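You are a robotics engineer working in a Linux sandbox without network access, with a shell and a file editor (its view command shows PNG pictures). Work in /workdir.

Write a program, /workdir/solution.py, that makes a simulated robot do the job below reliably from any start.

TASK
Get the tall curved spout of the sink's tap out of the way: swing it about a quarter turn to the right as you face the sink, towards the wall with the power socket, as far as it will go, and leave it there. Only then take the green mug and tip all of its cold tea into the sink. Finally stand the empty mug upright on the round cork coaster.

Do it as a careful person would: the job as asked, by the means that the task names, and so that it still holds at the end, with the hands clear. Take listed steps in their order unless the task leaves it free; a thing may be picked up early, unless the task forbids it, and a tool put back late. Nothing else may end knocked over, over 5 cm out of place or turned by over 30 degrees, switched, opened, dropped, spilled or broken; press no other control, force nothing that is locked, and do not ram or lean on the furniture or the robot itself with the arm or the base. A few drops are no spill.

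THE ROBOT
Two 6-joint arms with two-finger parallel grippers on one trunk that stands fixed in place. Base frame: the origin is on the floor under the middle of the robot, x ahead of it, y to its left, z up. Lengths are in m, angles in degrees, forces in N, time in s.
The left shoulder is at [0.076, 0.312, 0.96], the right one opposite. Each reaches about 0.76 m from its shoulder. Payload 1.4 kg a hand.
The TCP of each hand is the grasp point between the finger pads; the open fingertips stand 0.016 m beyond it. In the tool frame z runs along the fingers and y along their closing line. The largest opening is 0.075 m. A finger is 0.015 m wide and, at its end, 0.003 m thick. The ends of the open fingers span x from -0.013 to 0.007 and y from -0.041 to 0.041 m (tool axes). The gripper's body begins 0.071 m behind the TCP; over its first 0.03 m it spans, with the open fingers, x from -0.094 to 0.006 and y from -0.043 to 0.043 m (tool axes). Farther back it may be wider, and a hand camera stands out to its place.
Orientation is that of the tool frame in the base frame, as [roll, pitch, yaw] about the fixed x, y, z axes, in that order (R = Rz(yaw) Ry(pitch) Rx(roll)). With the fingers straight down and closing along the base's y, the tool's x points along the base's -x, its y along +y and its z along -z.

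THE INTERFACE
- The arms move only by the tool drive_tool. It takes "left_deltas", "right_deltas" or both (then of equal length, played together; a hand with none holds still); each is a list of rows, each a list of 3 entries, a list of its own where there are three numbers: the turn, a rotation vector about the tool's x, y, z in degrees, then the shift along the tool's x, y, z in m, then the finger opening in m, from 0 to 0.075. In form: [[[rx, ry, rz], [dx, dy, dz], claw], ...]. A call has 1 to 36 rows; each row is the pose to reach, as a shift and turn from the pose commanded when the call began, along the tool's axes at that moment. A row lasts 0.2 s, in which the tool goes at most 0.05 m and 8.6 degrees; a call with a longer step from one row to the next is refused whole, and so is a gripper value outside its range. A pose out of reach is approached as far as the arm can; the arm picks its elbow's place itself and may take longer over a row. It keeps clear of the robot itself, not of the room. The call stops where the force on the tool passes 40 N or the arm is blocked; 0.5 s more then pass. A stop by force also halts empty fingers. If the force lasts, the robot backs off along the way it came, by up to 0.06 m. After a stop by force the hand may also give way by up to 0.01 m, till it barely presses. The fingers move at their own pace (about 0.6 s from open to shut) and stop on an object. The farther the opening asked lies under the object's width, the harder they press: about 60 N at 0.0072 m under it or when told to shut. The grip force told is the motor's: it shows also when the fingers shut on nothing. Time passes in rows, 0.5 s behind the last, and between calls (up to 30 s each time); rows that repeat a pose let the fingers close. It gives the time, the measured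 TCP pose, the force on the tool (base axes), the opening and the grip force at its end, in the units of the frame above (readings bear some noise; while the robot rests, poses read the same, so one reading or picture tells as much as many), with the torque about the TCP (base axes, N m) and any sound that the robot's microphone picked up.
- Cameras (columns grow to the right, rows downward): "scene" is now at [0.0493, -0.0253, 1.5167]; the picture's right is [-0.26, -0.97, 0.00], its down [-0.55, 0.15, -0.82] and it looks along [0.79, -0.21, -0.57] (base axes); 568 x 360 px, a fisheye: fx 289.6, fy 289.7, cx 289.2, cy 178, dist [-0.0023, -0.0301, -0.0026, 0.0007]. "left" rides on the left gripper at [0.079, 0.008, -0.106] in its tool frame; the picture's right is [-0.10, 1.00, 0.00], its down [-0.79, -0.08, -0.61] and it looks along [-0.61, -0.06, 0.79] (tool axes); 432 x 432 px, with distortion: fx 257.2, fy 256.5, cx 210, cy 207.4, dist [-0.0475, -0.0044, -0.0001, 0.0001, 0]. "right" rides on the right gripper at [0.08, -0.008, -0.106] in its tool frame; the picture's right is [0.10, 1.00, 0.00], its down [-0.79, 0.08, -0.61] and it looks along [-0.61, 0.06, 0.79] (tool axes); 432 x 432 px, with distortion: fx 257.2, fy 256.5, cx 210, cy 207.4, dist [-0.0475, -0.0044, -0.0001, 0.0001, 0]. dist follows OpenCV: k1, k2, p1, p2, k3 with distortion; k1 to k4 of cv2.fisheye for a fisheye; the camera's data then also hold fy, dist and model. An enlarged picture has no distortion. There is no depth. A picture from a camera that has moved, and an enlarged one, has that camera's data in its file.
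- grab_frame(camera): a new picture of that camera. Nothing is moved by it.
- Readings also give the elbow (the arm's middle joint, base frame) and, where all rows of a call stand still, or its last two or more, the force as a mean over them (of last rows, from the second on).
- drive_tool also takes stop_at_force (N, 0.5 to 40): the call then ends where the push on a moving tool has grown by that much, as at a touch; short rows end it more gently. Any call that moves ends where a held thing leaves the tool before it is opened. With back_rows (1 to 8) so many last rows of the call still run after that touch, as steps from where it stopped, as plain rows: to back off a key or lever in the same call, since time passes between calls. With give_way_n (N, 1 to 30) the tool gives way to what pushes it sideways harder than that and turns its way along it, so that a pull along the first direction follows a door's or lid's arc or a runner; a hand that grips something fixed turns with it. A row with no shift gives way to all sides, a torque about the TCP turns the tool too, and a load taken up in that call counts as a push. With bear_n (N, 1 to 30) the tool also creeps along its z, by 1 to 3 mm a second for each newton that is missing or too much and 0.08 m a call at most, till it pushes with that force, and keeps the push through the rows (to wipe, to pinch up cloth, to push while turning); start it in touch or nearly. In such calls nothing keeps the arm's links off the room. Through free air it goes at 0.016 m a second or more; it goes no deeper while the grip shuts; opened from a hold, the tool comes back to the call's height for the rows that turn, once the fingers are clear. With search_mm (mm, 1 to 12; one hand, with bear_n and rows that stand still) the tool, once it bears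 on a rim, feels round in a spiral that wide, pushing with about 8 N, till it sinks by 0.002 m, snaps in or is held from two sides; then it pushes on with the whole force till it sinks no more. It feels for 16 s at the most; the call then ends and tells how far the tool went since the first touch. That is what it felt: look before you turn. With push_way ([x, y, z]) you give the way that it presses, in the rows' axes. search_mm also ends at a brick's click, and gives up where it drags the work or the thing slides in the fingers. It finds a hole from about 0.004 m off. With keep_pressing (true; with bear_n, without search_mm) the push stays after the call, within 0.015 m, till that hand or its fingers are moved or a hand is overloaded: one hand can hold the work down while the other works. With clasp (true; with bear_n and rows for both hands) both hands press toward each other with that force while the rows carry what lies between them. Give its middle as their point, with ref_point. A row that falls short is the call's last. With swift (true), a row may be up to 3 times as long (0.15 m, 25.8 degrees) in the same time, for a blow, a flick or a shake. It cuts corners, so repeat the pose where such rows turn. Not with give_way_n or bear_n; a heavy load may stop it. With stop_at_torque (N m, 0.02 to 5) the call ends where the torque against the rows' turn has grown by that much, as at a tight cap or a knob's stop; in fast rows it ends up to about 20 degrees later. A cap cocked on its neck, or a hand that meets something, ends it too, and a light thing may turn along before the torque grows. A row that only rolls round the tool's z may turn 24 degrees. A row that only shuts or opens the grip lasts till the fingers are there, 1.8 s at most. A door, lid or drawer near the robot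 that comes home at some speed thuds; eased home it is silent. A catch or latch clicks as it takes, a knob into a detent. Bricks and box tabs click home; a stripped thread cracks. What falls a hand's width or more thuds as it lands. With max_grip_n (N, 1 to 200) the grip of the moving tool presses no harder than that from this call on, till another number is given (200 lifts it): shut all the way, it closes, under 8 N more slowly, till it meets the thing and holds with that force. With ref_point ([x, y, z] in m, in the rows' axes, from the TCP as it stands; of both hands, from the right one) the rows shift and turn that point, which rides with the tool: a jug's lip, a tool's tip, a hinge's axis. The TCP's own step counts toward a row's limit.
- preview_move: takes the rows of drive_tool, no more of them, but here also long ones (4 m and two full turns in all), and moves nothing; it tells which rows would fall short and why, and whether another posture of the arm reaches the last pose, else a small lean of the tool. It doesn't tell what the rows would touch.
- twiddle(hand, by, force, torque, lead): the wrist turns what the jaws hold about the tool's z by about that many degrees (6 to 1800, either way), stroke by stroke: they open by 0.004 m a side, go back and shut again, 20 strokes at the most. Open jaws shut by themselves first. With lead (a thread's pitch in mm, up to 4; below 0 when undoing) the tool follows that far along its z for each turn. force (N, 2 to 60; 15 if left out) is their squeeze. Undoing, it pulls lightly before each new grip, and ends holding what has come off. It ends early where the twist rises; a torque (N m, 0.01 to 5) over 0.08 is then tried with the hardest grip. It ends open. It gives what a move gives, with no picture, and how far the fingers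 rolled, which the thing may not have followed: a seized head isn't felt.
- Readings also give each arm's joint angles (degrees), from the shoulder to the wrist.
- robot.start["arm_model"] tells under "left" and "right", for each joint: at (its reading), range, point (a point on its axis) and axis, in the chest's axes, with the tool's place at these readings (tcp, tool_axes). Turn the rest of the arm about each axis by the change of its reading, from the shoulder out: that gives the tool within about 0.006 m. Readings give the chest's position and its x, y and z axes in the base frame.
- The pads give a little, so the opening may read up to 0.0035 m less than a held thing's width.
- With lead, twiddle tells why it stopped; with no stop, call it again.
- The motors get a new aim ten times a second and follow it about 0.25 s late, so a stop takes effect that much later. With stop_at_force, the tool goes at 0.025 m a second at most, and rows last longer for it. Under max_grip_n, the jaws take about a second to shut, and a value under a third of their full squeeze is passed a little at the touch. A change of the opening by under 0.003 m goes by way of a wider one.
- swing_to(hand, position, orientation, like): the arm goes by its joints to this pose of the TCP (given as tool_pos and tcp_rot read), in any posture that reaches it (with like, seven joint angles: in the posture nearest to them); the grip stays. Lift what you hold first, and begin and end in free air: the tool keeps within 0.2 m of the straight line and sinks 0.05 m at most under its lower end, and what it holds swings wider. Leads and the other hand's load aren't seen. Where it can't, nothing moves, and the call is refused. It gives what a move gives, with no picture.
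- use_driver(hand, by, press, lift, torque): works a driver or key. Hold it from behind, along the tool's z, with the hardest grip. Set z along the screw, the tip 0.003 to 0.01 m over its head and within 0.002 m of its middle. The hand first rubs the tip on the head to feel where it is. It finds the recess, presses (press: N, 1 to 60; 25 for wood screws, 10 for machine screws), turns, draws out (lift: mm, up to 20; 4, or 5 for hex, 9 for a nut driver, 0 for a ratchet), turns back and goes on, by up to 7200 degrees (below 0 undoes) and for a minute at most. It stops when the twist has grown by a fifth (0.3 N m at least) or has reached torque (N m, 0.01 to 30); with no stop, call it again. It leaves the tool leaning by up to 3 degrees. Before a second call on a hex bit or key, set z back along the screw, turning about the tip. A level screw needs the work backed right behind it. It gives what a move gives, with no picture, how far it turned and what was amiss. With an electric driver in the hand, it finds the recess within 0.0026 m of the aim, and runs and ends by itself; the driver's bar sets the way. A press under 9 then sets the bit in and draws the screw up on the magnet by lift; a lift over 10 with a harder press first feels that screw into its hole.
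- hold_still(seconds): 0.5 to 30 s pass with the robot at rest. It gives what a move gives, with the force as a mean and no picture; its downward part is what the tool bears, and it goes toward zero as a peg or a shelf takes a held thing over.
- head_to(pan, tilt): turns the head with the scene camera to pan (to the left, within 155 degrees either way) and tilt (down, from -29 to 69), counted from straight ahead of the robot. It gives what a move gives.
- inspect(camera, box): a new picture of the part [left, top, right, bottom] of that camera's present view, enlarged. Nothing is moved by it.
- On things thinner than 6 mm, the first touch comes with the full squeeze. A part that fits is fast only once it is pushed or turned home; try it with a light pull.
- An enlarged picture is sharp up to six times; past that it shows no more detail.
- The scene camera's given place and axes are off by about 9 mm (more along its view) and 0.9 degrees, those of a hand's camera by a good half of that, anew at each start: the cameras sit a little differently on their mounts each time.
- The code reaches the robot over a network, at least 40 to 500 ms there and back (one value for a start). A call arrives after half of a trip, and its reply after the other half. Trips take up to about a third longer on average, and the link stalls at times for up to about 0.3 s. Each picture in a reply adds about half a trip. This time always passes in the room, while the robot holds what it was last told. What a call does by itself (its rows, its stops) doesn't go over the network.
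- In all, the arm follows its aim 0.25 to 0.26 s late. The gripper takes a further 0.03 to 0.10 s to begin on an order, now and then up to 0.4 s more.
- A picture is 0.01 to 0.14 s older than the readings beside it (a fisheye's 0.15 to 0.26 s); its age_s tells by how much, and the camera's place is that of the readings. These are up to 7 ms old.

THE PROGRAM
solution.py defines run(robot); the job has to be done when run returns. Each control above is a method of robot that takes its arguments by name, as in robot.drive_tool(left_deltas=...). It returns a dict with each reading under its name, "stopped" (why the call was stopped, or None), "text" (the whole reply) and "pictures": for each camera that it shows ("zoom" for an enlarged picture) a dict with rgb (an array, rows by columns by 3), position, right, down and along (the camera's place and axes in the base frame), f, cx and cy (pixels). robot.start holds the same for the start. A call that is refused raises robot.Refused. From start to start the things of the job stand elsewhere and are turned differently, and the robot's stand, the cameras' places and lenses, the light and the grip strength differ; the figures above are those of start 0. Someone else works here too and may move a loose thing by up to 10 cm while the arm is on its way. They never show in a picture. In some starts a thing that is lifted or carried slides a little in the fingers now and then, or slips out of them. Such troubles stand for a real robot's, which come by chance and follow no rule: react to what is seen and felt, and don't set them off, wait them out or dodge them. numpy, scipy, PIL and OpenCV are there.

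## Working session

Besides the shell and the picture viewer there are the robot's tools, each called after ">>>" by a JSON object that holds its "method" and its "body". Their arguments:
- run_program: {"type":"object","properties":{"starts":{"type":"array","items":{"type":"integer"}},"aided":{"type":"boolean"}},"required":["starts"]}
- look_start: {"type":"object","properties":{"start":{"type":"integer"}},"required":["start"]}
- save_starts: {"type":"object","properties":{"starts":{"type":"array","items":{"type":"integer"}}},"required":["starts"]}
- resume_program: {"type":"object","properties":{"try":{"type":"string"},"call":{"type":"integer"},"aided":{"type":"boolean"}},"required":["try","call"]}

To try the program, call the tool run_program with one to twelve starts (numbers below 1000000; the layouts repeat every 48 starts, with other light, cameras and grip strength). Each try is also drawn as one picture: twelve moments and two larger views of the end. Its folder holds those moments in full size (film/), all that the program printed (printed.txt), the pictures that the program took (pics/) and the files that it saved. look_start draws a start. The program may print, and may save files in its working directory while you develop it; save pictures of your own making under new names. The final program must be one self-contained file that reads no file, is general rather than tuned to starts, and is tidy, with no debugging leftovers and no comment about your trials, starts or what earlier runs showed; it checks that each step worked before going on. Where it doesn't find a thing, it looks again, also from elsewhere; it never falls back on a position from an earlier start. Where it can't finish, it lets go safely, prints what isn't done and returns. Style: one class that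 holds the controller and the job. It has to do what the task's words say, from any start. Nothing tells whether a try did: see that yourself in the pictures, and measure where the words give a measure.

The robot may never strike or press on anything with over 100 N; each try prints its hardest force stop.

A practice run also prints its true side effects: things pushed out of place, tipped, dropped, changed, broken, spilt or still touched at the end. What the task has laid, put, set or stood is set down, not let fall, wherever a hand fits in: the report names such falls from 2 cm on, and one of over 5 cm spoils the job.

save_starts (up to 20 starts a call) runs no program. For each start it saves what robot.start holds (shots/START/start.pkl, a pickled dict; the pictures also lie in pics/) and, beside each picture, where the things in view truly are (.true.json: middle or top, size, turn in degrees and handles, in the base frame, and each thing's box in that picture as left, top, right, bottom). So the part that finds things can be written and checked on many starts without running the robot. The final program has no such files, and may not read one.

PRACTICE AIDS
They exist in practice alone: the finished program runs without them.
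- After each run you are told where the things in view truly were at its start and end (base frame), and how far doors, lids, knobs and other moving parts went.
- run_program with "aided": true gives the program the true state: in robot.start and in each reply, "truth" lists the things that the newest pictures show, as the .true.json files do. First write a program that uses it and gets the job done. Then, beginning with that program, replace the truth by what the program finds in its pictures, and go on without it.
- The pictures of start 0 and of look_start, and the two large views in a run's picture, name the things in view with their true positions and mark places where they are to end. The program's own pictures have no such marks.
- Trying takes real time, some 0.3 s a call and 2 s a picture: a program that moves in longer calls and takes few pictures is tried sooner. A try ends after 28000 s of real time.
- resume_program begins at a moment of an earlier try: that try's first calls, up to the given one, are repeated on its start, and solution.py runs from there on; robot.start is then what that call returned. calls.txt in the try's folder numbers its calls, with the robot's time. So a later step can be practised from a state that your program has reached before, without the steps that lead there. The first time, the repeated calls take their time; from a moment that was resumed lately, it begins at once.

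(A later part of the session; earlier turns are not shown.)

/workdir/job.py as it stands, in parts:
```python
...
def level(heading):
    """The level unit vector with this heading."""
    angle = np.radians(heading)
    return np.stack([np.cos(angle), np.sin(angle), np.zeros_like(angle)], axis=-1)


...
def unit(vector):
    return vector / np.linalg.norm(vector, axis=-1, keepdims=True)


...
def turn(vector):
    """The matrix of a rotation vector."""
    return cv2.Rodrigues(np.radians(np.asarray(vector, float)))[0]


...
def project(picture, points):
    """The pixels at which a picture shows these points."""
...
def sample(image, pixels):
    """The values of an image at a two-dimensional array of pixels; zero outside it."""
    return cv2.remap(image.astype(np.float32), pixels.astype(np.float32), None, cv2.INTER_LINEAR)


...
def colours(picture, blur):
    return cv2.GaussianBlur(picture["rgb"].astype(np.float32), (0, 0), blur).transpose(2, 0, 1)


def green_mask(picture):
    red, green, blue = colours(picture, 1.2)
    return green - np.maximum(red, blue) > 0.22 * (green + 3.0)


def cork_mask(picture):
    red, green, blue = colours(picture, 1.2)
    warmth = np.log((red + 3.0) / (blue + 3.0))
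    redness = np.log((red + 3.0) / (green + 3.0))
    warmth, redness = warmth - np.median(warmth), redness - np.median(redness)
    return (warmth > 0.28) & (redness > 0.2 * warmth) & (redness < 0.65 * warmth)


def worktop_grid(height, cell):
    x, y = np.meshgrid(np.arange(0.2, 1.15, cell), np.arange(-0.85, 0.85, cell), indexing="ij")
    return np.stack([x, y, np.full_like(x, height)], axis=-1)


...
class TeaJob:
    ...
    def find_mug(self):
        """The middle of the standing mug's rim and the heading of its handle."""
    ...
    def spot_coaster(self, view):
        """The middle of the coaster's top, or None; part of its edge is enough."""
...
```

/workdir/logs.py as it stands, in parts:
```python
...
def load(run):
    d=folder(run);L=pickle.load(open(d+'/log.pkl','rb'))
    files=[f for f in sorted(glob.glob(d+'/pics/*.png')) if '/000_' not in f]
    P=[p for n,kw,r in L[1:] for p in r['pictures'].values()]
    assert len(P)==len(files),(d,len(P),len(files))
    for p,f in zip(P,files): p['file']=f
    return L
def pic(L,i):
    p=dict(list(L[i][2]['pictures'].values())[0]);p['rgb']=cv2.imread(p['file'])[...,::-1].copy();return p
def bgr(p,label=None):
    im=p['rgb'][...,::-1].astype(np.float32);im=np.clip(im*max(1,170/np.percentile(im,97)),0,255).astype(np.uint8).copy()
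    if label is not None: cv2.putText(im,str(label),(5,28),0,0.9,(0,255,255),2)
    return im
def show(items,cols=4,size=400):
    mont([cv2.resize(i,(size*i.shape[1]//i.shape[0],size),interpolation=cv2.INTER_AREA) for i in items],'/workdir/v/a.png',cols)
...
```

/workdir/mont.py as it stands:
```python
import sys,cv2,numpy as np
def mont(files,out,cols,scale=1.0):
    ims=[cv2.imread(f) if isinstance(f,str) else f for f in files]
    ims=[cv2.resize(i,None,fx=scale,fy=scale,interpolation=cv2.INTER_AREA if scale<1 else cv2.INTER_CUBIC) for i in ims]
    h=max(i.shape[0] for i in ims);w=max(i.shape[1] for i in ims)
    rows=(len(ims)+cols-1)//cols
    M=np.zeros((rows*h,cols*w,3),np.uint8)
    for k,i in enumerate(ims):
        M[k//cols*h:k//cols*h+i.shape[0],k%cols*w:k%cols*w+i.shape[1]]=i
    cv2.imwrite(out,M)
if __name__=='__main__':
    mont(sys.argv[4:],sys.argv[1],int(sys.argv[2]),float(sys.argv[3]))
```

```bash
cd /workdir && python3 - <<'E'
from logs import *
S=[22,31,9,6,13,25]
ims=[]
for s in S:
    L=load(f'13:{s}');p=pic(L,10);ims.append(bgr(p,s))
print({k:(v if k!='rgb' else v.shape) for k,v in p.items()})
print({k:(v if k!='rgb' else v.shape) for k,v in pic(L,11).items()})
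show(ims,3,480)
E
```

```text
{'position': array([0.049, 0.   , 1.508]), 'right': array([ 0.001, -1.   ,  0.   ]), 'down': array([-0.644, -0.001, -0.765]), 'along': array([ 0.765,  0.001, -0.644]), 'f': 207.4, 'cx': 297.9, 'cy': 279.3, 'age_s': 0.232, 'file': '/workdir/runs/013_start25/pics/012_zoom.png', 'rgb': (568, 568, 3)}
{'position': array([0.049, 0.   , 1.508]), 'right': array([ 0.001, -1.   ,  0.   ]), 'down': array([-0.644, -0.001, -0.765]), 'along': array([ 0.765,  0.001, -0.644]), 'f': 989.7, 'cx': 11.4, 'cy': 521.7, 'age_s': 0.231, 'file': '/workdir/runs/013_start25/pics/013_zoom.png', 'rgb': (568, 568, 3)}
```

View /workdir/v/a.png

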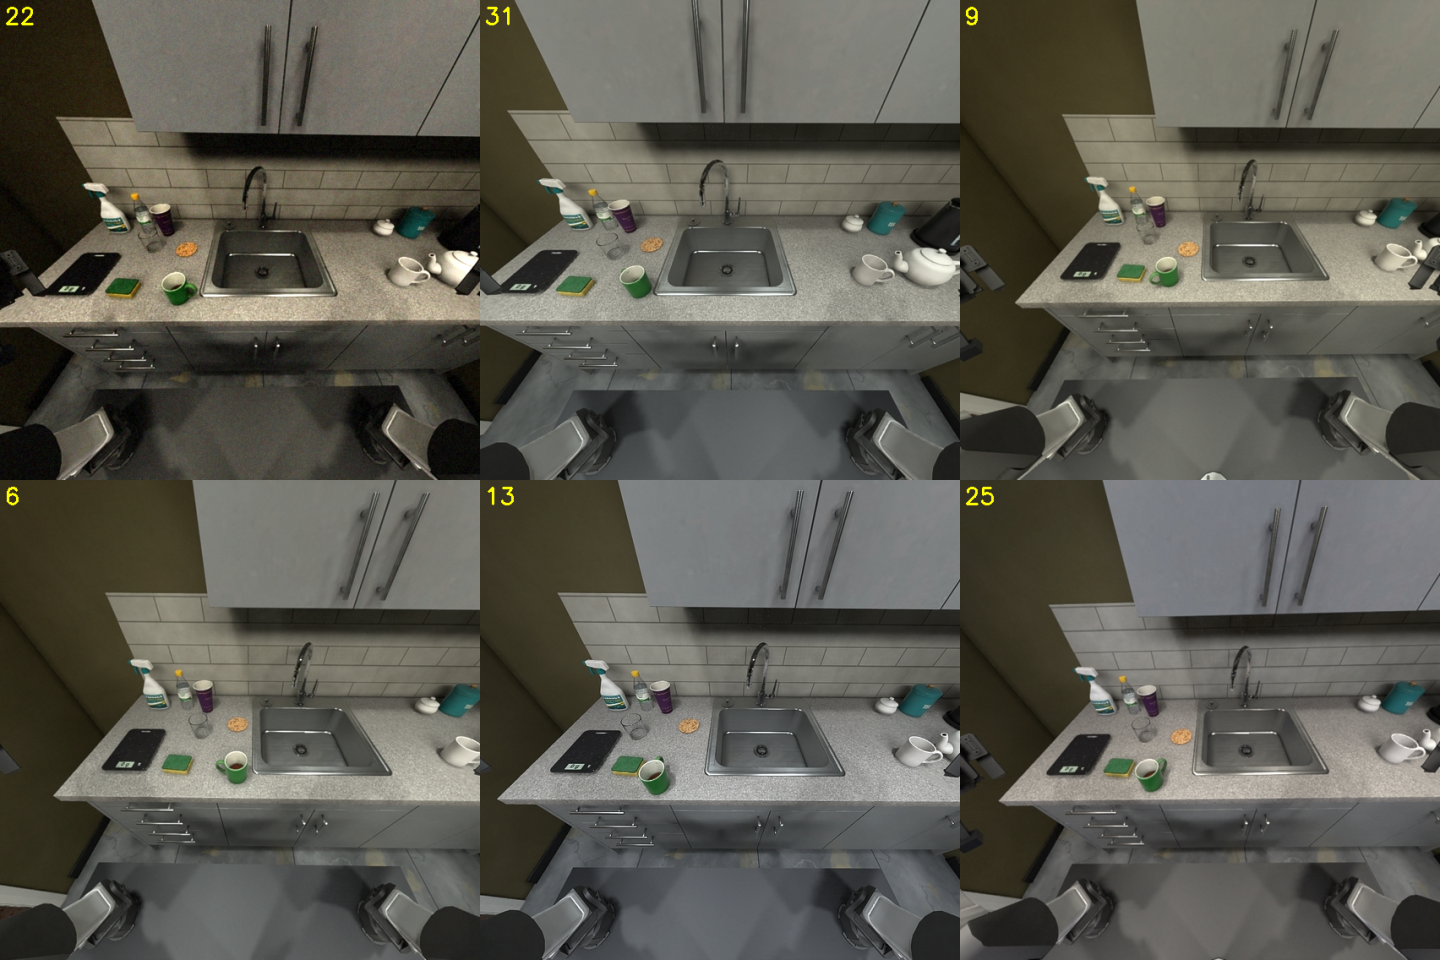

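```bash
cd /workdir && cat > t_cal.py <<'E'
from logs import *
import job,lib
from job import *
S=[22,31,9,12,20,6,13,25,1,5,14,26]
def segments(p,scale=0.8):
    g=np.sqrt(p['rgb'].mean(axis=2));g=(g*255/g.max()).astype(np.uint8)
    seg=cv2.createLineSegmentDetector(cv2.LSD_REFINE_STD,scale).detect(g)[0].reshape(-1,2,2)
    ln=np.linalg.norm(seg[:,1]-seg[:,0],axis=1)
    return seg[ln>15],ln[ln>15]
def calib(ps,pw=1.0):
    N=[];W=[];D=[]
    for p in ps:
        seg,ln=segments(p)
        A=np.array([p['right'],p['down'],p['along']])
        r=np.concatenate([(seg-[p['cx'],p['cy']])/p['f'],np.ones((len(seg),2,1))],axis=2)@A
        N.append(unit(np.cross(r[:,0],r[:,1])));W.append(np.minimum(ln,150))
    N=np.vstack(N);W=np.concatenate(W)
    x=np.zeros(3)
    for gate in(1.5,0.7,0.35):
        def cost(x):
            off=np.degrees(np.abs(N@turn(x).T).min(axis=1))/gate
            return np.sqrt(W**pw*off**2/(1+off**2))
        x=least_squares(cost,x).x
    return x
def fixed(p,x):
    p=dict(p)
    for k in('right','down','along'): p[k]=turn(x)@p[k]
    return p
class Fake(job.TeaJob):
    def __init__(s,w,z): s.w=w;s.z=z
    def look(s,v): return s.w
    def look_closer(s,*a): return s.z
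if __name__=='__main__':
  for s in S:
    L=load(f'13:{s}');K=L[-1][2]['known']
    x=calib([pic(L,10)]);x2=calib([pic(L,10)],2)
    out=[]
    for xx in(np.zeros(3),x,x2):
        c=Fake(fixed(pic(L,9),xx),fixed(pic(L,13),xx)).spot_coaster(0)
        m,h=Fake(fixed(pic(L,9),xx),fixed(pic(L,12),xx)).find_mug()
        tm=np.array(K['mug']['centre'])-0.019*level(K['mug']['yaw'])
        out.append(np.r_[(c-K['coaster']['top'])[:2],(m-tm)[:2]].round(3)*1000)
    print(s,x.round(2),x2.round(2),*out)
E
python3 t_cal.py
```

```text
22 [-0.88 -0.8  -0.84] [-0.89 -0.76 -0.82] [-21.   9. -12.   7.] [-5. -7. -1. -6.] [-5. -7. -1. -6.]Traceback (most recent call last):
  File "/workdir/t_cal.py", line 42, in <module>
    out.append(np.r_[(c-K['coaster']['top'])[:2],(m-tm)[:2]].round(3)*1000)
                      ~^~~~~~~~~~~~~~~~~~~~
TypeError: unsupported operand type(s) for -: 'NoneType' and 'list'
```

```bash
cd /workdir && sed -i 's/        m,h=Fake/        c=np.full(3,np.nan) if c is None else c\n        m,h=Fake/' t_cal.py && python3 t_cal.py && python3 - <<'E'
from logs import *
import job
S=[22,31,9,12,20,6,13,25,1,5,14,26]
ims=[]
for s in S:
    L=load(f'13:{s}');p=pic(L,13);im=bgr(p,s)
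    cv2.drawContours(im,cv2.findContours(job.cork_mask(p).astype(np.uint8),cv2.RETR_LIST,cv2.CHAIN_APPROX_NONE)[0],-1,(255,0,0),1)
    ims.append(im)
show(ims,6,300)
E
```

```text
22 [-0.88 -0.8  -0.84] [-0.89 -0.76 -0.82] [-21.   9. -12.   7.] [-5. -7. -1. -6.] [-5. -7. -1. -6.]
31 [-0.13  0.29 -0.03] [-0.15  0.3  -0.01] [nan nan -5. 13.] [nan nan -9. 10.] [ nan  nan -10.  10.]
9 [-0.28  0.17 -0.54] [-0.31  0.21 -0.54] [3. 2. 7. 1.] [ 1. -6.  6. -6.] [-0. -8.  5. -7.]
12 [ 0.19 -0.09  0.14] [ 0.22 -0.06  0.15] [-7. -9. -2. -7.] [-4. -4. -1. -3.] [-4. -4. -1. -2.]
20 [-0.58 -1.06 -0.65] [-0.6  -1.05 -0.67] [-33.   3. -19.   4.] [-6. -5. -1. -4.] [-8. -5. -1. -4.]Traceback (most recent call last):
  File "/workdir/t_cal.py", line 41, in <module>
    m,h=Fake(fixed(pic(L,9),xx),fixed(pic(L,12),xx)).find_mug()
        ~~~~~~~~~~~~~~~~~~~~~~~~~~~~~~~~~~~~~~~~~~~~~~~~~~~~~^^
  File "/workdir/job.py", line 356, in find_mug
    raise RuntimeError("the green mug is not to be seen standing on the worktop")
RuntimeError: the green mug is not to be seen standing on the worktop
```

View /workdir/v/a.png

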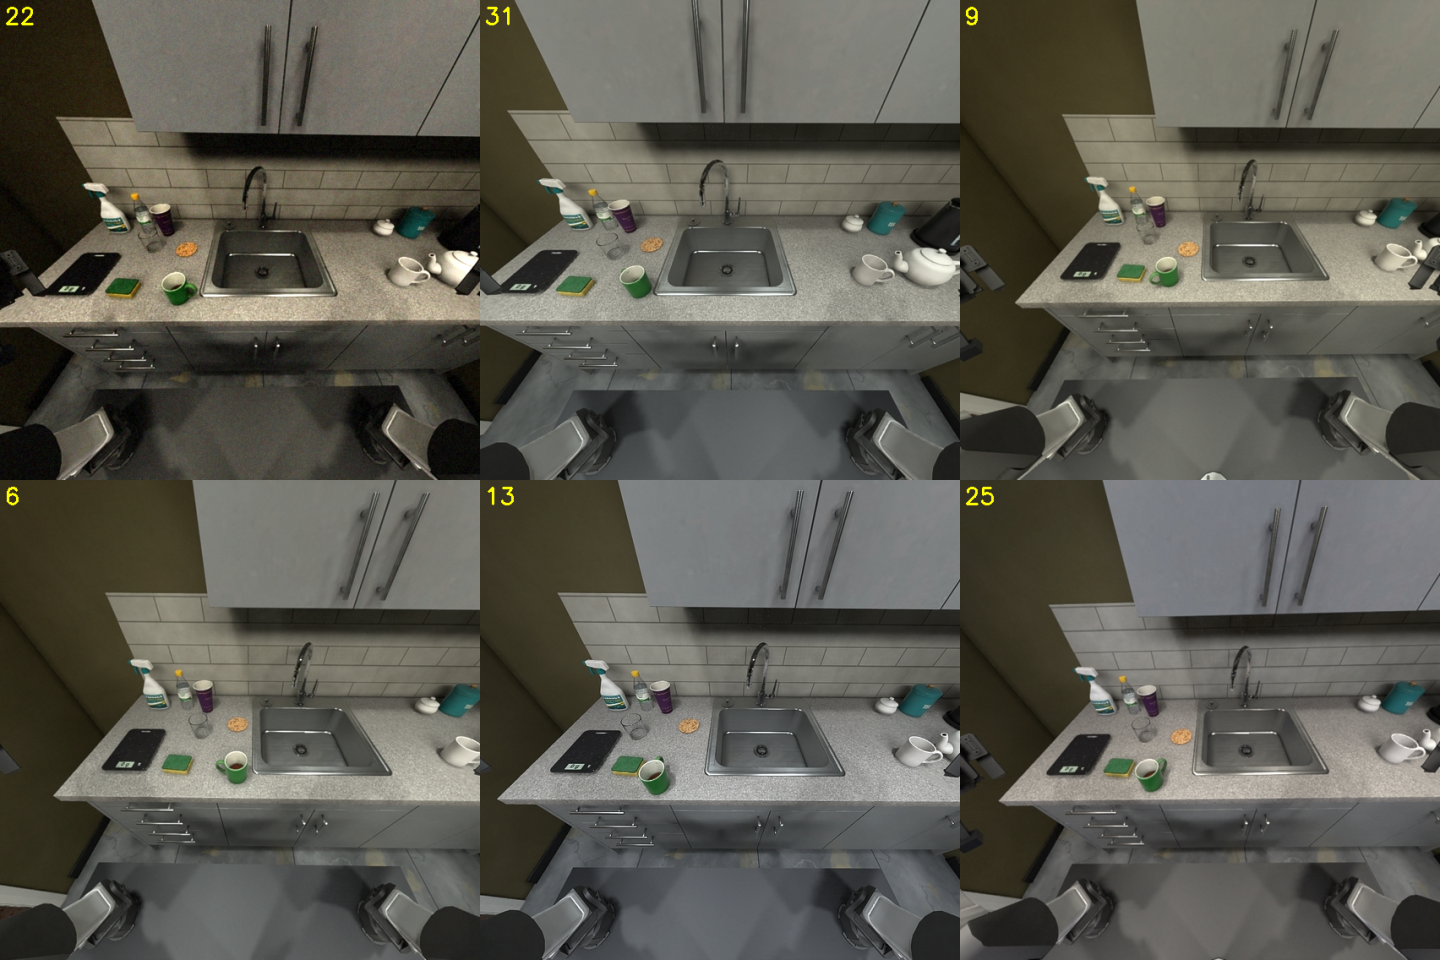

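```bash
cd /workdir && python3 - <<'E'
from logs import *
import job
ims=[]
for s in [31,6,22,13]:
    L=load(f'13:{s}')
    for c in (9,12,13):
        p=pic(L,c);im=bgr(p,s)
        cv2.drawContours(im,cv2.findContours(job.cork_mask(p).astype(np.uint8),cv2.RETR_LIST,cv2.CHAIN_APPROX_NONE)[0],-1,(255,0,0),1)
        cv2.drawContours(im,cv2.findContours(job.green_mask(p).astype(np.uint8),cv2.RETR_LIST,cv2.CHAIN_APPROX_NONE)[0],-1,(0,0,255),1)
        ims.append(cv2.resize(im,(360*im.shape[1]//im.shape[0],360),interpolation=cv2.INTER_AREA))
cv2.imwrite('v/a.png',np.vstack([np.hstack(ims[i:i+3]) for i in range(0,12,3)]))
E
```

```text
(no output)
```

View /workdir/v/a.png

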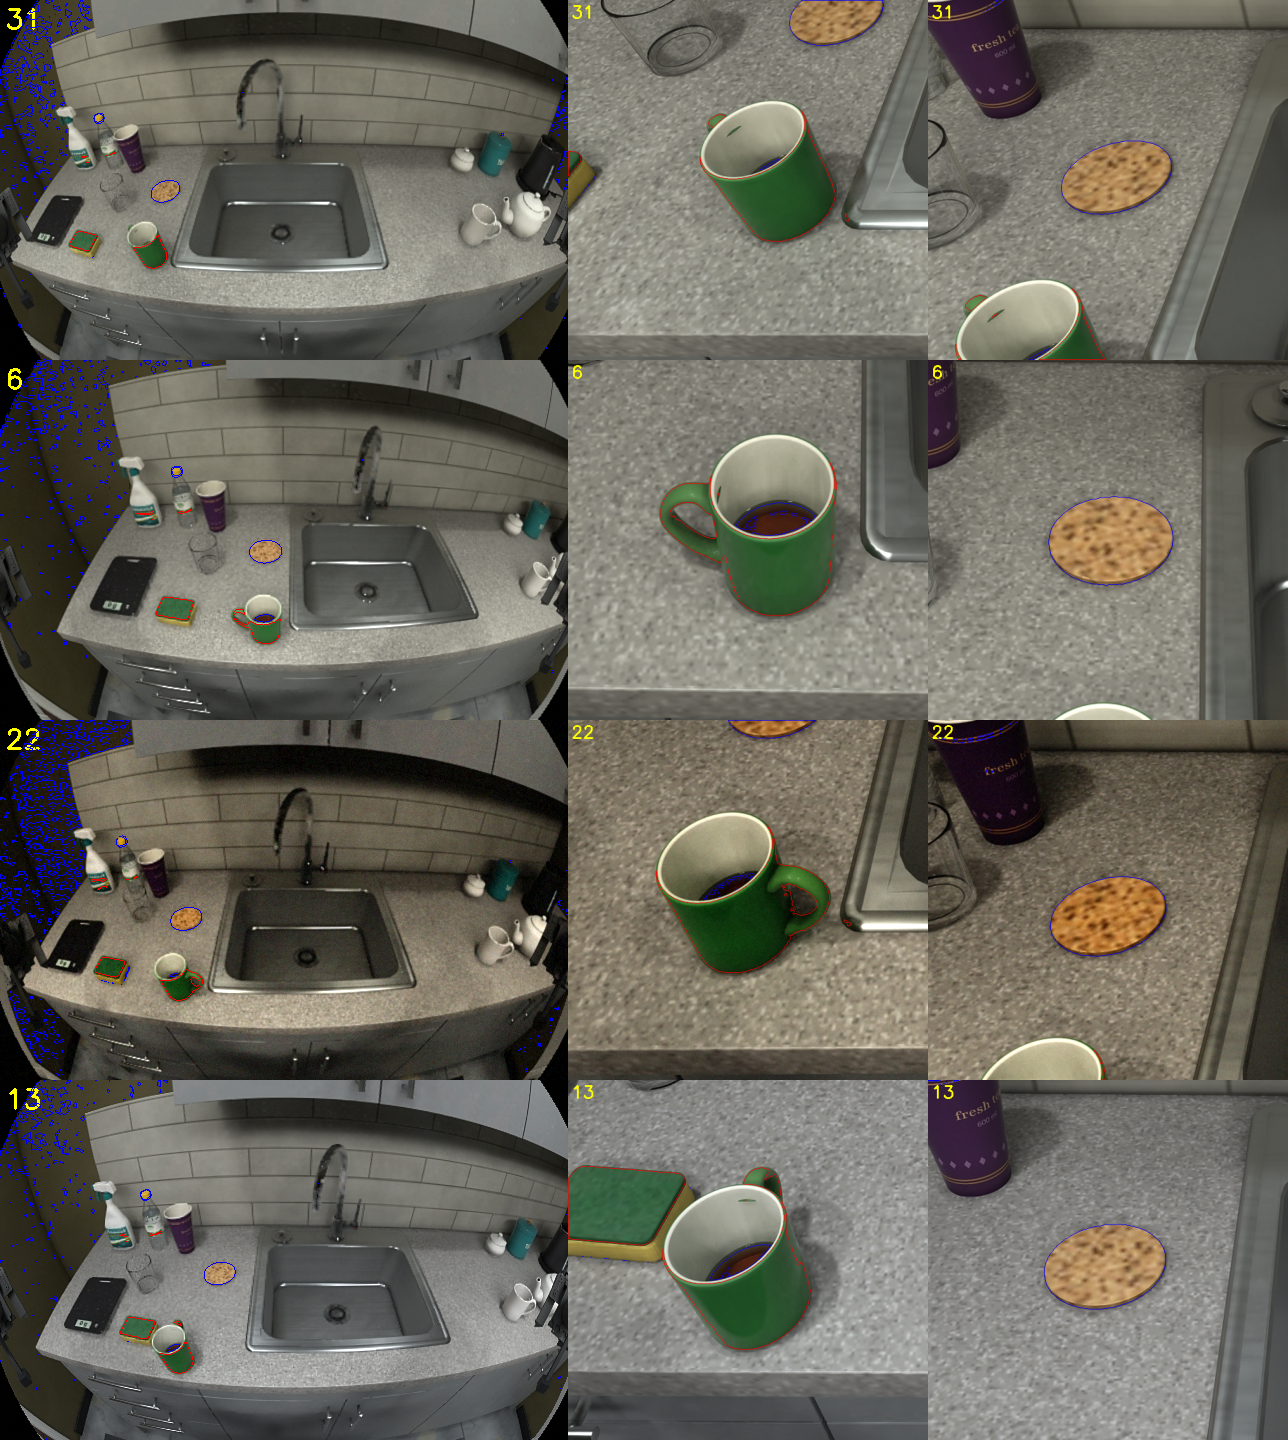

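```bash
cd /workdir && cat > t_sink2.py <<'E'
from t_cal import *
import pickle
X={}
ims=[];sp=[]
for s in S:
    L=load(f'13:{s}');K=L[-1][2]['known'];x=X[s]=calib([pic(L,10)])
    p=fixed(pic(L,9),x);c=np.r_[K['sink bowl']['centre'][:2],0.91]
    gx,gy=np.meshgrid(np.arange(0.36,-0.36,-0.002),np.arange(0.36,-0.36,-0.002),indexing='ij')
    P=c+np.stack([gx,gy,0*gx],-1)
    if s in(22,31,9,6): ims.append(bgr({'rgb':sample(p['rgb'],project(p,P))},s))
    q=fixed(pic(L,11),x);im=bgr(q,s);pv=np.array(K['tap spout']['pivot'])
    a=np.radians(np.arange(0,181,15));d=level(150.0)
    pts=[np.r_[pv[:2],z] for z in(0.91,1.0,1.05,1.1)]+[np.r_[pv[:2],1.16]+0.095*(1-np.cos(t))*d+0.095*np.sin(t)*UP for t in a]+[np.r_[pv[:2],1.118]+0.19*d]
    for u in project(q,np.array(pts)): cv2.circle(im,tuple(int(round(v)) for v in u),2,(0,0,255),-1)
    if s in(22,31,9,6,13,25,1,5): sp.append(im)
pickle.dump(X,open('cal13.pkl','wb'))
show(ims+sp,4,400)
E
python3 t_sink2.py
```

```text
(no output)
```

View /workdir/v/a.png

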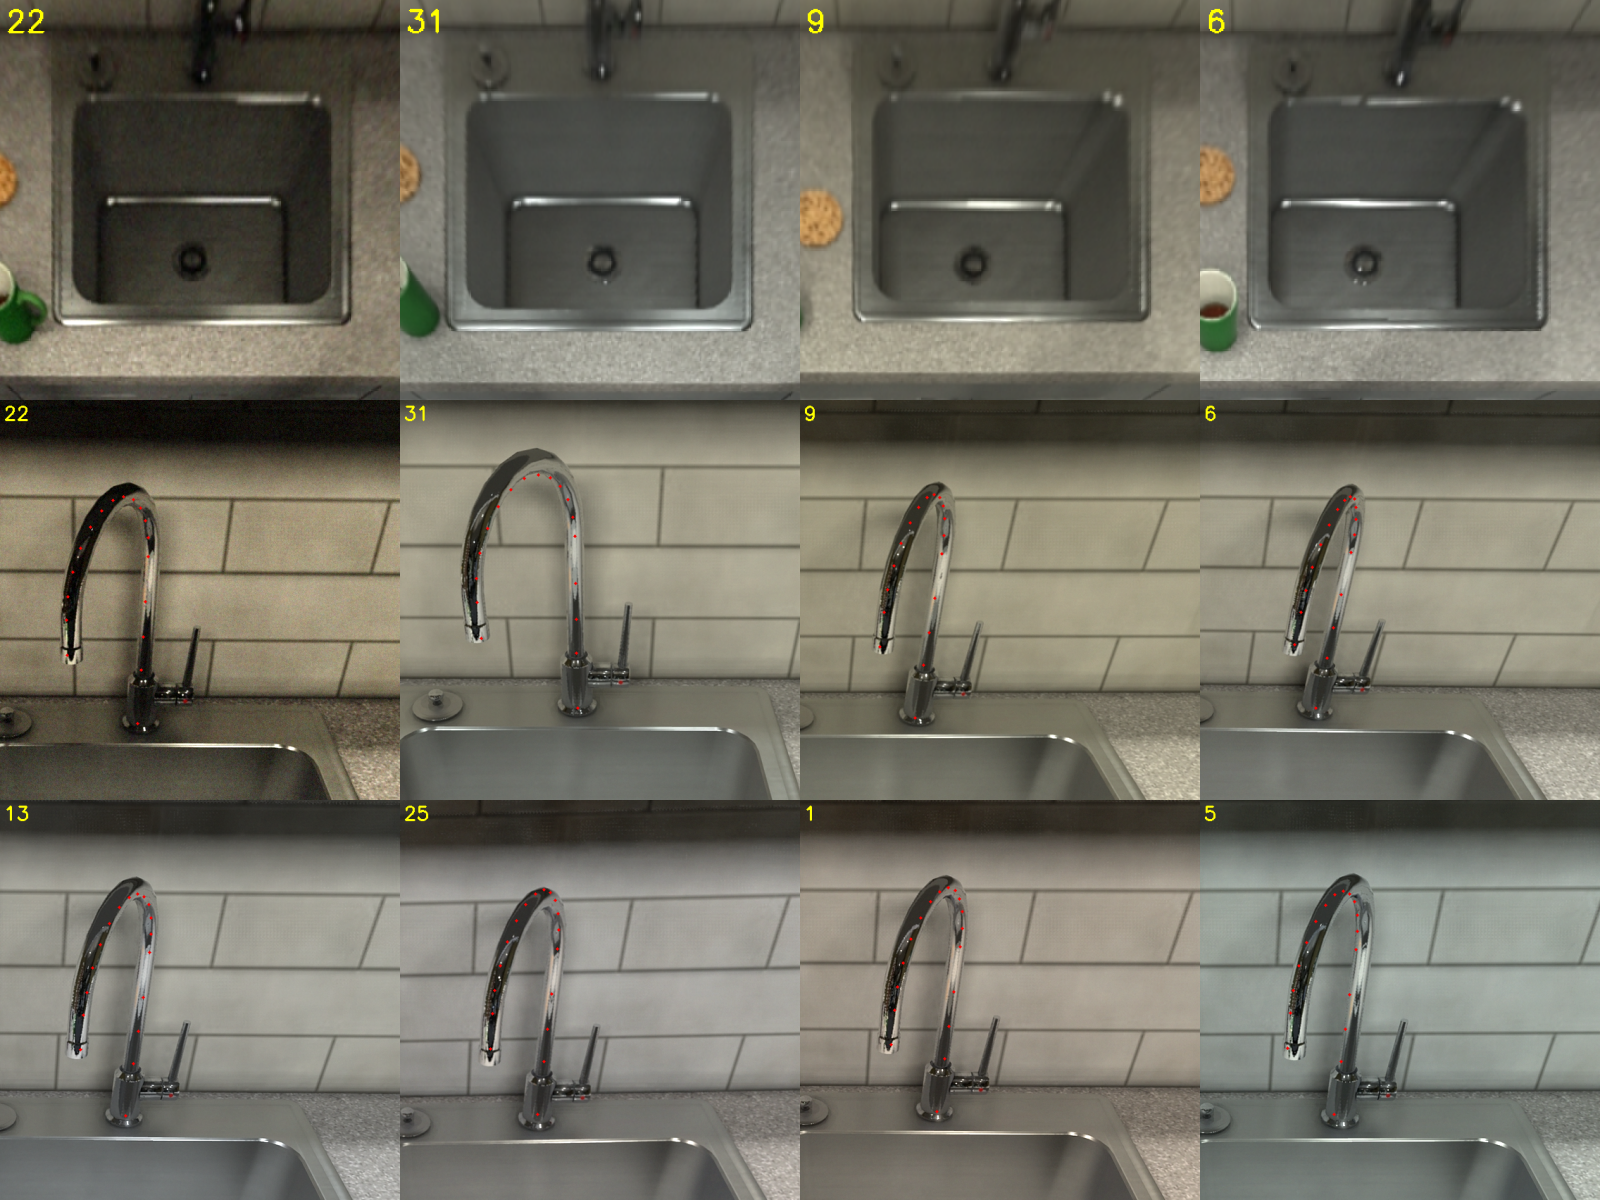

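```bash
cd /workdir && cat > t_sp.py <<'E'
from t_cal import *
import pickle,time
X=pickle.load(open('cal13.pkl','rb'))
def brightness(p,blur): return np.log(colours(p,blur).mean(axis=0)+8.0)
EDGES=((1,0.232,1),(1,-0.232,-1),(1,0.269,1),(1,-0.269,-1),(0,-0.19,-1),(0,-0.32,1),(0,0.18,1))
def sink(p):
    cell=0.004
    places=worktop_grid(WORKTOP,cell)
    top=cv2.GaussianBlur(sample(brightness(p,0.6),project(p,places)),(0,0),1.5)
    sl=[cv2.blur(np.clip(g,-0.1,0.1),k) for g,k in zip(np.gradient(top),((91,1),(1,71)))]
    E=np.array([sg*np.roll(sl[ax],-round(o/cell),axis=ax) for ax,o,sg in EDGES])
    sc=np.tanh(E/0.04).mean(axis=0)
    i=np.unravel_index(sc.argmax(),sc.shape)
    far=np.linalg.norm(places-places[i],axis=-1)>0.02
    return places[i],sc.max(),sc[far].max(),E[:,i[0],i[1]]
def spout(p,pivot,zc=1.168):
    H=np.arange(90.0,271.0,1.5)
    a=np.radians(np.arange(0,181,6.0))
    out=np.r_[np.zeros(15),0.095*(1-np.cos(a)),np.full(8,0.19)]
    z=np.r_[np.linspace(1.01,zc-0.01,15),zc+0.095*np.sin(a),np.linspace(zc-0.006,1.122,8)]
    line=np.r_[pivot[:2],0]+out[:,None]*level(H)[:,None]+z[:,None]*UP
    side=SPOUT_RADIUS*unit(np.cross(np.gradient(line,axis=1),line-p['position']))
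    e=[project(p,line+s*side) for s in(-1,1)]
    n=unit(e[1]-e[0]);w=np.linalg.norm(e[1]-e[0],axis=-1).mean()
    g=np.dstack(np.gradient(brightness(p,0.1*w))[::-1])*w
    sh=np.mgrid[-0.8:0.81:0.08,-1:1.01:0.125].reshape(2,-1).T*w
    sc=np.array([np.mean([np.tanh(np.abs((sample(g,k+d)*n).sum(-1))/1.5) for k in e],axis=(0,2)) for d in sh])
    i,j=np.unravel_index(sc.argmax(),sc.shape)
    return H[j],(sh[i]/w*22).round(1),sc.max().round(2),sc[:,abs(H-H[j])>15].max().round(2),np.median(sc).round(2)
if __name__=='__main__':
  for s in S:
    L=load(f'13:{s}');K=L[-1][2]['known']
    c,a,b,E=sink(fixed(pic(L,9),X[s]));t=time.time()
    print(s,((c-K['sink bowl']['centre'])[:2]*1000).round(),round(a,2),round(b,2),(E*100).round(1),*spout(fixed(pic(L,11),X[s]),c+[0.234,0,0]),spout(fixed(pic(L,11),X[s]),c+[0.234,-0.13,0])[2],round(time.time()-t,1))
  L=load(10);c=sink(fixed(pic(L,9),X[20]))[0]
  for i in(11,18,29): print(*spout(fixed(pic(L,i),X[20]),c+[0.234,0,0]))
E
python3 t_sp.py
```

```text
22 [ 0. -2.] 0.93 0.75 [10.   8.3  6.7  4.7  5.7 10.   5.7] 150.0 [3.5 5.5] 0.48 0.38 0.2 0.28 1.0
31 [ -4. -14.] 0.65 0.62 [0.2 3.4 1.7 5.6 6.3 6.9 3.4] 142.5 [ 1.8 -8.2] 0.47 0.36 0.17 0.18 0.9
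9 [5. 0.] 0.89 0.74 [9.4 5.2 7.4 5.5 3.6 9.2 5. ] 151.5 [-3.5 11. ] 0.47 0.34 0.18 0.31 0.9
12 [1. 0.] 0.9 0.72 [10.   8.8  4.1  5.6  5.3  9.7  5.2] 147.0 [7.  8.2] 0.51 0.39 0.2 0.26 0.8
20 [1. 4.] 0.91 0.76 [10.   8.8  6.5  5.6  5.7  9.3  3.4] 148.5 [ 7. 11.] 0.51 0.39 0.2 0.28 0.9
6 [-4.  2.] 0.86 0.66 [7.9 3.7 4.5 7.  4.7 9.2 4.2] 151.5 [-7.   5.5] 0.48 0.37 0.18 0.31 0.8
13 [-4.  2.] 0.84 0.68 [5.6 5.9 2.1 4.9 5.6 9.5 5.6] 147.0 [0.  2.8] 0.49 0.39 0.18 0.33 0.9
25 [-20.   6.] 0.79 0.66 [8.2 4.4 5.9 6.5 3.4 1.7 4.5] 153.0 [-14.1  16.5] 0.46 0.35 0.18 0.32 1.0
1 [4. 6.] 0.9 0.72 [10.   5.9  7.3  5.4  5.2  9.8  3.6] 145.5 [ 8.8 11. ] 0.47 0.38 0.18 0.33 0.9
5 [-16.   6.] 0.79 0.74 [8.2 0.4 6.7 4.7 5.9 9.9 4.9] 154.5 [-3.5  0. ] 0.48 0.37 0.18 0.37 0.9
14 [ 0. -2.] 0.85 0.66 [9.4 7.5 6.7 5.6 2.  7.6 4.2] 147.0 [ 7.  13.8] 0.46 0.38 0.19 0.32 1.1
26 [-4. -2.] 0.87 0.75 [10.   7.6  5.9  5.1  5.2 10.   2.4] 148.5 [ 5.3 11. ] 0.45 0.36 0.18 0.3 1.0
148.5 [ 7. 11.] 0.51 0.4 0.2
178.5 [0.  8.2] 0.7 0.43 0.23
253.5 [-12.3  16.5] 0.51 0.5 0.21
```

```bash
cd /workdir && cat > t_sp.py <<'E'
from t_cal import *
import pickle,time,sys
X=pickle.load(open('cal13.pkl','rb'))
def brightness(p,blur): return np.log(colours(p,blur).mean(axis=0)+8.0)
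EDGES=((1,0.232,1),(1,-0.232,-1),(1,0.269,1),(1,-0.269,-1),(0,-0.189,-1),(0,-0.32,1),(0,0.179,1))
def moved(p,d): return dict(p,position=p['position']+d*p['along'])
def sink1(p):
    cell=0.003
    places=worktop_grid(WORKTOP,cell)
    top=cv2.GaussianBlur(sample(brightness(p,0.6),project(p,places)),(0,0),1.5)
    sl=[cv2.blur(np.clip(g,-0.1,0.1),k) for g,k in zip(np.gradient(top),((121,1),(1,95)))]
    E=np.array([sg*np.roll(sl[ax],-round(o/cell),axis=ax) for ax,o,sg in EDGES])
    sc=np.tanh(E/0.06).mean(axis=0)
    i=np.unravel_index(sc.argmax(),sc.shape)
    far=np.linalg.norm(places-places[i],axis=-1)>0.02
    return places[i],sc.max(),sc[far].max(),E[:,i[0],i[1]]
def sink(p):
    return max(((*sink1(moved(p,d)),d) for d in np.arange(-0.03,0.031,0.005)),key=lambda r:r[1])
def model(p,pivot,H,zc=1.168,R=0.095,r=0.011,lean=0):
    a=np.radians(np.arange(0,181,6.0))
    out=np.r_[np.zeros(15),R*(1-np.cos(a)),np.full(8,2*R)]
    z=np.r_[np.linspace(1.01,zc-0.01,15),zc+R*np.sin(a),np.linspace(zc-0.006,1.132,8)]
    line=np.r_[pivot[:2],0]+out[:,None]*level(H)[:,None]+z[:,None]*UP
    side=r*unit(np.cross(np.gradient(line,axis=1),line-p['position']))
    return [project(p,line+s*side) for s in(-1,1,-1.4,1.4)]
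def spout(p,pivot,H=np.arange(90.0,271.0,1.5),**k):
    e=model(p,pivot,H,**k)
    n=unit(e[1]-e[0]);w=np.linalg.norm(e[1]-e[0],axis=-1).mean()
    g=np.dstack(np.gradient(brightness(p,0.06*w))[::-1]).astype(np.float32)*w
    sh=np.mgrid[-0.4:0.41:0.05,-0.6:0.61:0.1].reshape(2,-1).T*w
    sc=np.array([np.mean([s*np.tanh(np.abs((sample(g,k+d)*n).sum(-1))/1.5) for k,s in zip(e,(2,2,-2,-2))],axis=(0,2)) for d in sh])
    i,j=np.unravel_index(sc.argmax(),sc.shape)
    return H[j],(sh[i]/w*22).round(1),sc.max().round(2),np.max(sc[:,abs(H-H[j])>15],initial=0).round(2),[k[j]+sh[i] for k in e[:2]]
if __name__=='__main__':
  C={};ims=[]
  def draw(p,e):
    im=bgr(p)
    for u in np.vstack(e): cv2.circle(im,tuple(int(round(v)) for v in u),1,(0,0,255),-1)
    ims.append(im)
  for s in S:
    L=load(f'13:{s}');K=L[-1][2]['known'];t=time.time()
    c,a,b,E,d=sink(fixed(pic(L,9),X[s]));C[s]=(c,d);p=moved(fixed(pic(L,11),X[s]),d);r=spout(p,c+[0.234,0,0])
    print(s,((c-K['sink bowl']['centre'])[:2]*1000).round(),round(d,3),round(a,2),round(b,2),(E*100).round(1),*r[:4],spout(p,c+[0.234,-0.04,0])[2],round(time.time()-t,1))
    if s in(31,6,22):draw(p,r[4])
  pickle.dump(C,open('sink13.pkl','wb'))
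  L=load(10);c,*_,d=sink(fixed(pic(L,9),X[20]))
  for i in(11,18,29):
    p=moved(fixed(pic(L,i),X[20]),d);r=spout(p,c+[0.234,0,0]);print(*r[:4]);draw(p,r[4])
  show(ims,3,568)
E
python3 t_sp.py
```

```text
22 [ 0. -3.] 0.0 0.84 0.64 [9.9 8.1 6.9 7.1 6.3 8.5 5.7] 151.5 [-2.2  4.4] 0.44 0.22 0.26 1.8
31 [3. 2.] 0.03 0.8 0.63 [10.   9.1  5.3  6.4  6.5  8.6  3.7] 150.0 [3.3 8.8] 0.42 0.21 0.26 1.7
9 [ 6. -3.] -0.005 0.77 0.58 [8.1 4.9 6.9 6.6 5.1 8.8 4.6] 150.0 [0.  8.8] 0.46 0.2 0.23 1.7
12 [3. 1.] 0.005 0.81 0.62 [10.   8.6  5.9  6.9  6.3  8.1  4.2] 151.5 [-1.1  8.8] 0.43 0.22 0.29 1.7
20 [0. 4.] -0.005 0.81 0.6 [10.   7.7  6.6  6.   6.2  8.1  4.5] 150.0 [3.3 6.6] 0.44 0.21 0.31 1.6
6 [-6.  5.] 0.0 0.76 0.54 [8.8 3.6 6.7 6.5 4.6 8.6 5.5] 150.0 [0.  6.6] 0.46 0.2 0.22 1.7
13 [-3.  7.] 0.01 0.78 0.57 [8.3 5.8 6.3 6.6 5.5 9.3 4.6] 150.0 [1.1 6.6] 0.49 0.21 0.27 1.7
25 [-12.   1.] -0.02 0.76 0.55 [8.7 5.4 6.2 6.  5.3 7.5 4.7] 150.0 [1.1 6.6] 0.45 0.24 0.26 1.7
1 [3. 7.] 0.0 0.79 0.57 [9.7 5.8 7.6 6.5 5.8 7.6 4.5] 150.0 [3.3 8.8] 0.47 0.21 0.27 1.7
5 [-12.  -2.] 0.02 0.79 0.61 [9.2 5.1 6.8 7.6 5.9 7.4 4.7] 150.0 [1.1 6.6] 0.47 0.21 0.24 1.7
14 [ 0. -6.] -0.01 0.8 0.63 [9.2 7.3 6.1 6.8 5.8 7.7 4.7] 150.0 [1.1 6.6] 0.42 0.23 0.25 1.7
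26 [-6. -3.] -0.005 0.79 0.61 [9.8 7.2 5.8 5.9 5.7 8.7 4.2] 151.5 [-1.1  6.6] 0.43 0.22 0.25 1.4
148.5 [7.7 8.8] 0.45 0.22
178.5 [-1.1 13.2] 0.56 0.31
240.0 [2.2 8.8] 0.52 0.23
```

View /workdir/v/a.png

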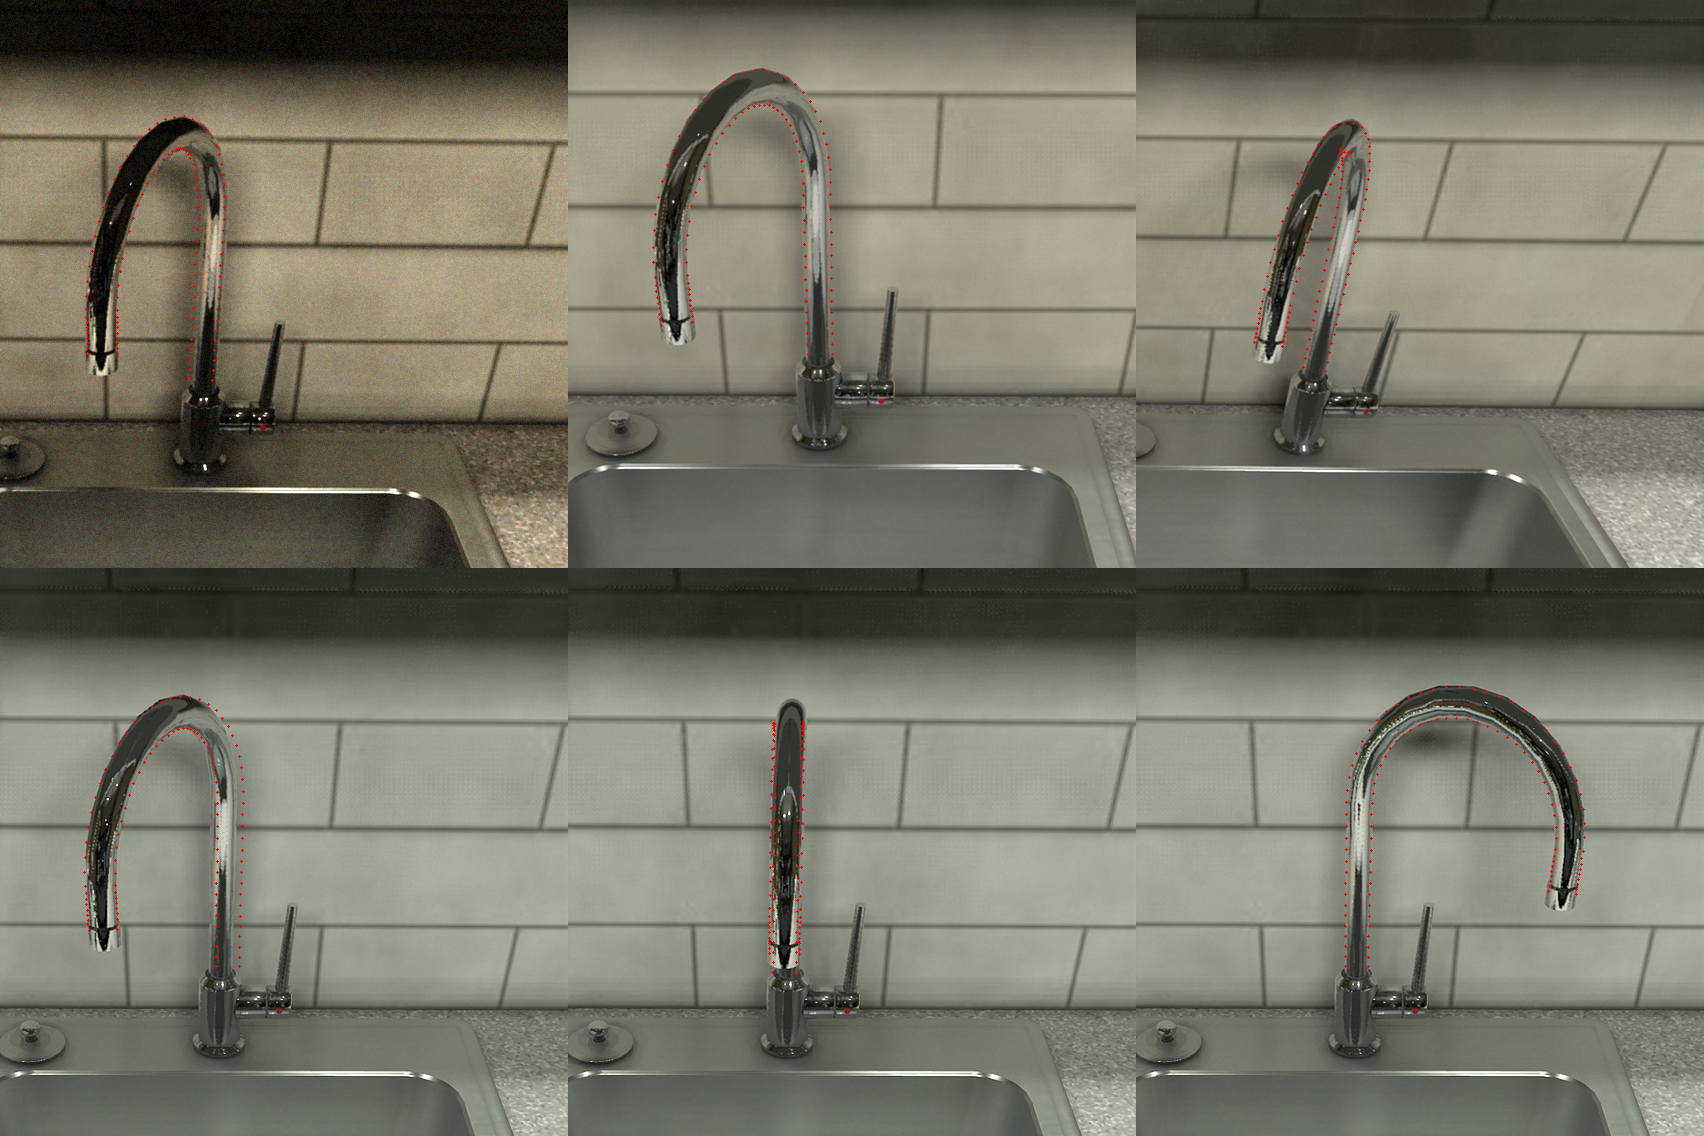

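```bash
cd /workdir && cat study.py | head -40; python3 - <<'E'
from logs import *
import job
ims=[]
def add(L,c,t):
    p=pic(L,c);im=bgr(p,f'{t} {c}')
    cv2.drawContours(im,cv2.findContours(job.green_mask(p).astype(np.uint8),cv2.RETR_LIST,cv2.CHAIN_APPROX_NONE)[0],-1,(0,0,255),1);ims.append(im)
L=load(10)
for c in(36,38,40,42,44,51): add(L,c,10)
for r in('12:13','12:25'):
    L=load(r);cs=[i for i,(n,kw,q) in enumerate(L) if n=='grab_frame' and kw['camera']=='left'];print(cs)
    for c in cs[:6]: add(L,c,r)
show(ims,6,300)
E
```

```text
import sys; sys.path.insert(0,'/workdir')
import dev,job,pickle,numpy as np
from job import *
PARAMS=[]
class S(dev.Aided):
    def held_s(s):
        s.check_hold();R=pointing(0,job.PINCH_PITCH)
        return f"{(R@s.held[0]*1000).round().astype(int)}{np.degrees(R@s.held[1])[:2].round().astype(int)}w{s.state['left_width']*1000:.1f}"
    def run(s):
        for h in s.arms: s.park(h)
        s.find_sink()
        for th,f,d in PARAMS:
            job.PINCH_PITCH=th;job.PINCH_RIM=np.array([f/1000,-0.033,d/1000])
            m=s.robot.known['mug'];rim=np.array(m['centre'])-0.019*level(m['yaw']);rim[2]=1.005;home=rim.copy();y0=m['yaw']
            heading=heading_of(rim-s.arms['left']['points'][0])+10
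            place,axes=s.pinch_pose(rim,heading)
            s.follow('left',[s.reach('left',np.array([0,-15,120,20,90,0.]),place+0.07*UP-0.02*level(heading),axes)],opening=0.04)
            for rise in (0.03,0,0):
                rim,axis,_=s.mug_from_hand(rim,UP,(0.025,0.015,4.0))
                s.slide('left',s.sent['left'][0]+s.pinch_pose(rim,heading)[0]+rise*UP-s.tool_pose('left')[0],axes,speed=0.05)
            tcp,tool=s.tool_pose('left');s.held=((rim-tcp)@tool,axis@tool);o=[s.held_s()]
            s.set_fingers('left',0.0);o.append(s.held_s());o.append(f"dyaw {s.robot.known['mug']['yaw']-y0}");q0=s.aim['left']
            s.slide('left',s.sent['left'][0]+0.06*UP,axes,speed=0.05,load=3.5);o.append(s.held_s());q1=s.aim['left']
            spot=s.sink+[-0.03,0.11,0];lip=s.held[0]+MUG_RADIUS*s.away_from_fingers();j=q1;path=[]
            for tilt in range(0,121,10):
                j=s.hold_at(j,lip,spot+np.interp(tilt,[0,70,90,120],[0.15,0.09,0.09,0.125])*UP,tilt);path.append(j)
            s.follow('left',path[:1])
            if s.state['left_width']<0.002: print((th,f,d),*o,'LOST',file=open('res.txt','a'));s.park('left');continue
            o.append(s.held_s());s.follow('left',path);s.state=s.robot.hold_still(seconds=3);o.append(s.held_s())
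            s.follow('left',path[::-1]);s.follow('left',[q1]);o.append(s.held_s())
            foot=s.held[0]-MUG_HEIGHT*s.held[1]
            s.follow('left',[s.hold_at(q1,foot,np.array([0.42,0.22,0.91]))],speed=0.04);s.follow('left',[s.aim['left']],load=0.0)
            s.set_fingers('left',0.035);s.slide('left',s.sent['left'][0]+0.07*UP,s.sent['left'][1])
            print((th,f,d),*o,file=open('res.txt','a'))
[12, 14, 16, 18, 20, 22, 24, 27, 30, 36, 38, 40, 42, 44, 46, 48, 51, 54, 60, 62, 64, 66, 68, 70, 72, 75, 78, 84, 86, 88, 90, 92, 94, 96, 99, 102, 108, 110, 112, 114, 116, 118, 120, 123, 126, 132, 134, 136, 138, 140, 142, 144, 147, 150]
[12, 14, 16, 18, 20, 22, 24, 27, 30, 36, 38, 40, 42, 44, 46, 48, 51, 54, 60, 62, 64, 66, 68, 70, 72, 75, 78, 84, 86, 88, 90, 92, 94, 96, 99, 102, 108, 110, 112, 114, 116, 118, 120, 123, 126, 132, 134, 136, 138, 140, 142, 144, 147, 150]
```

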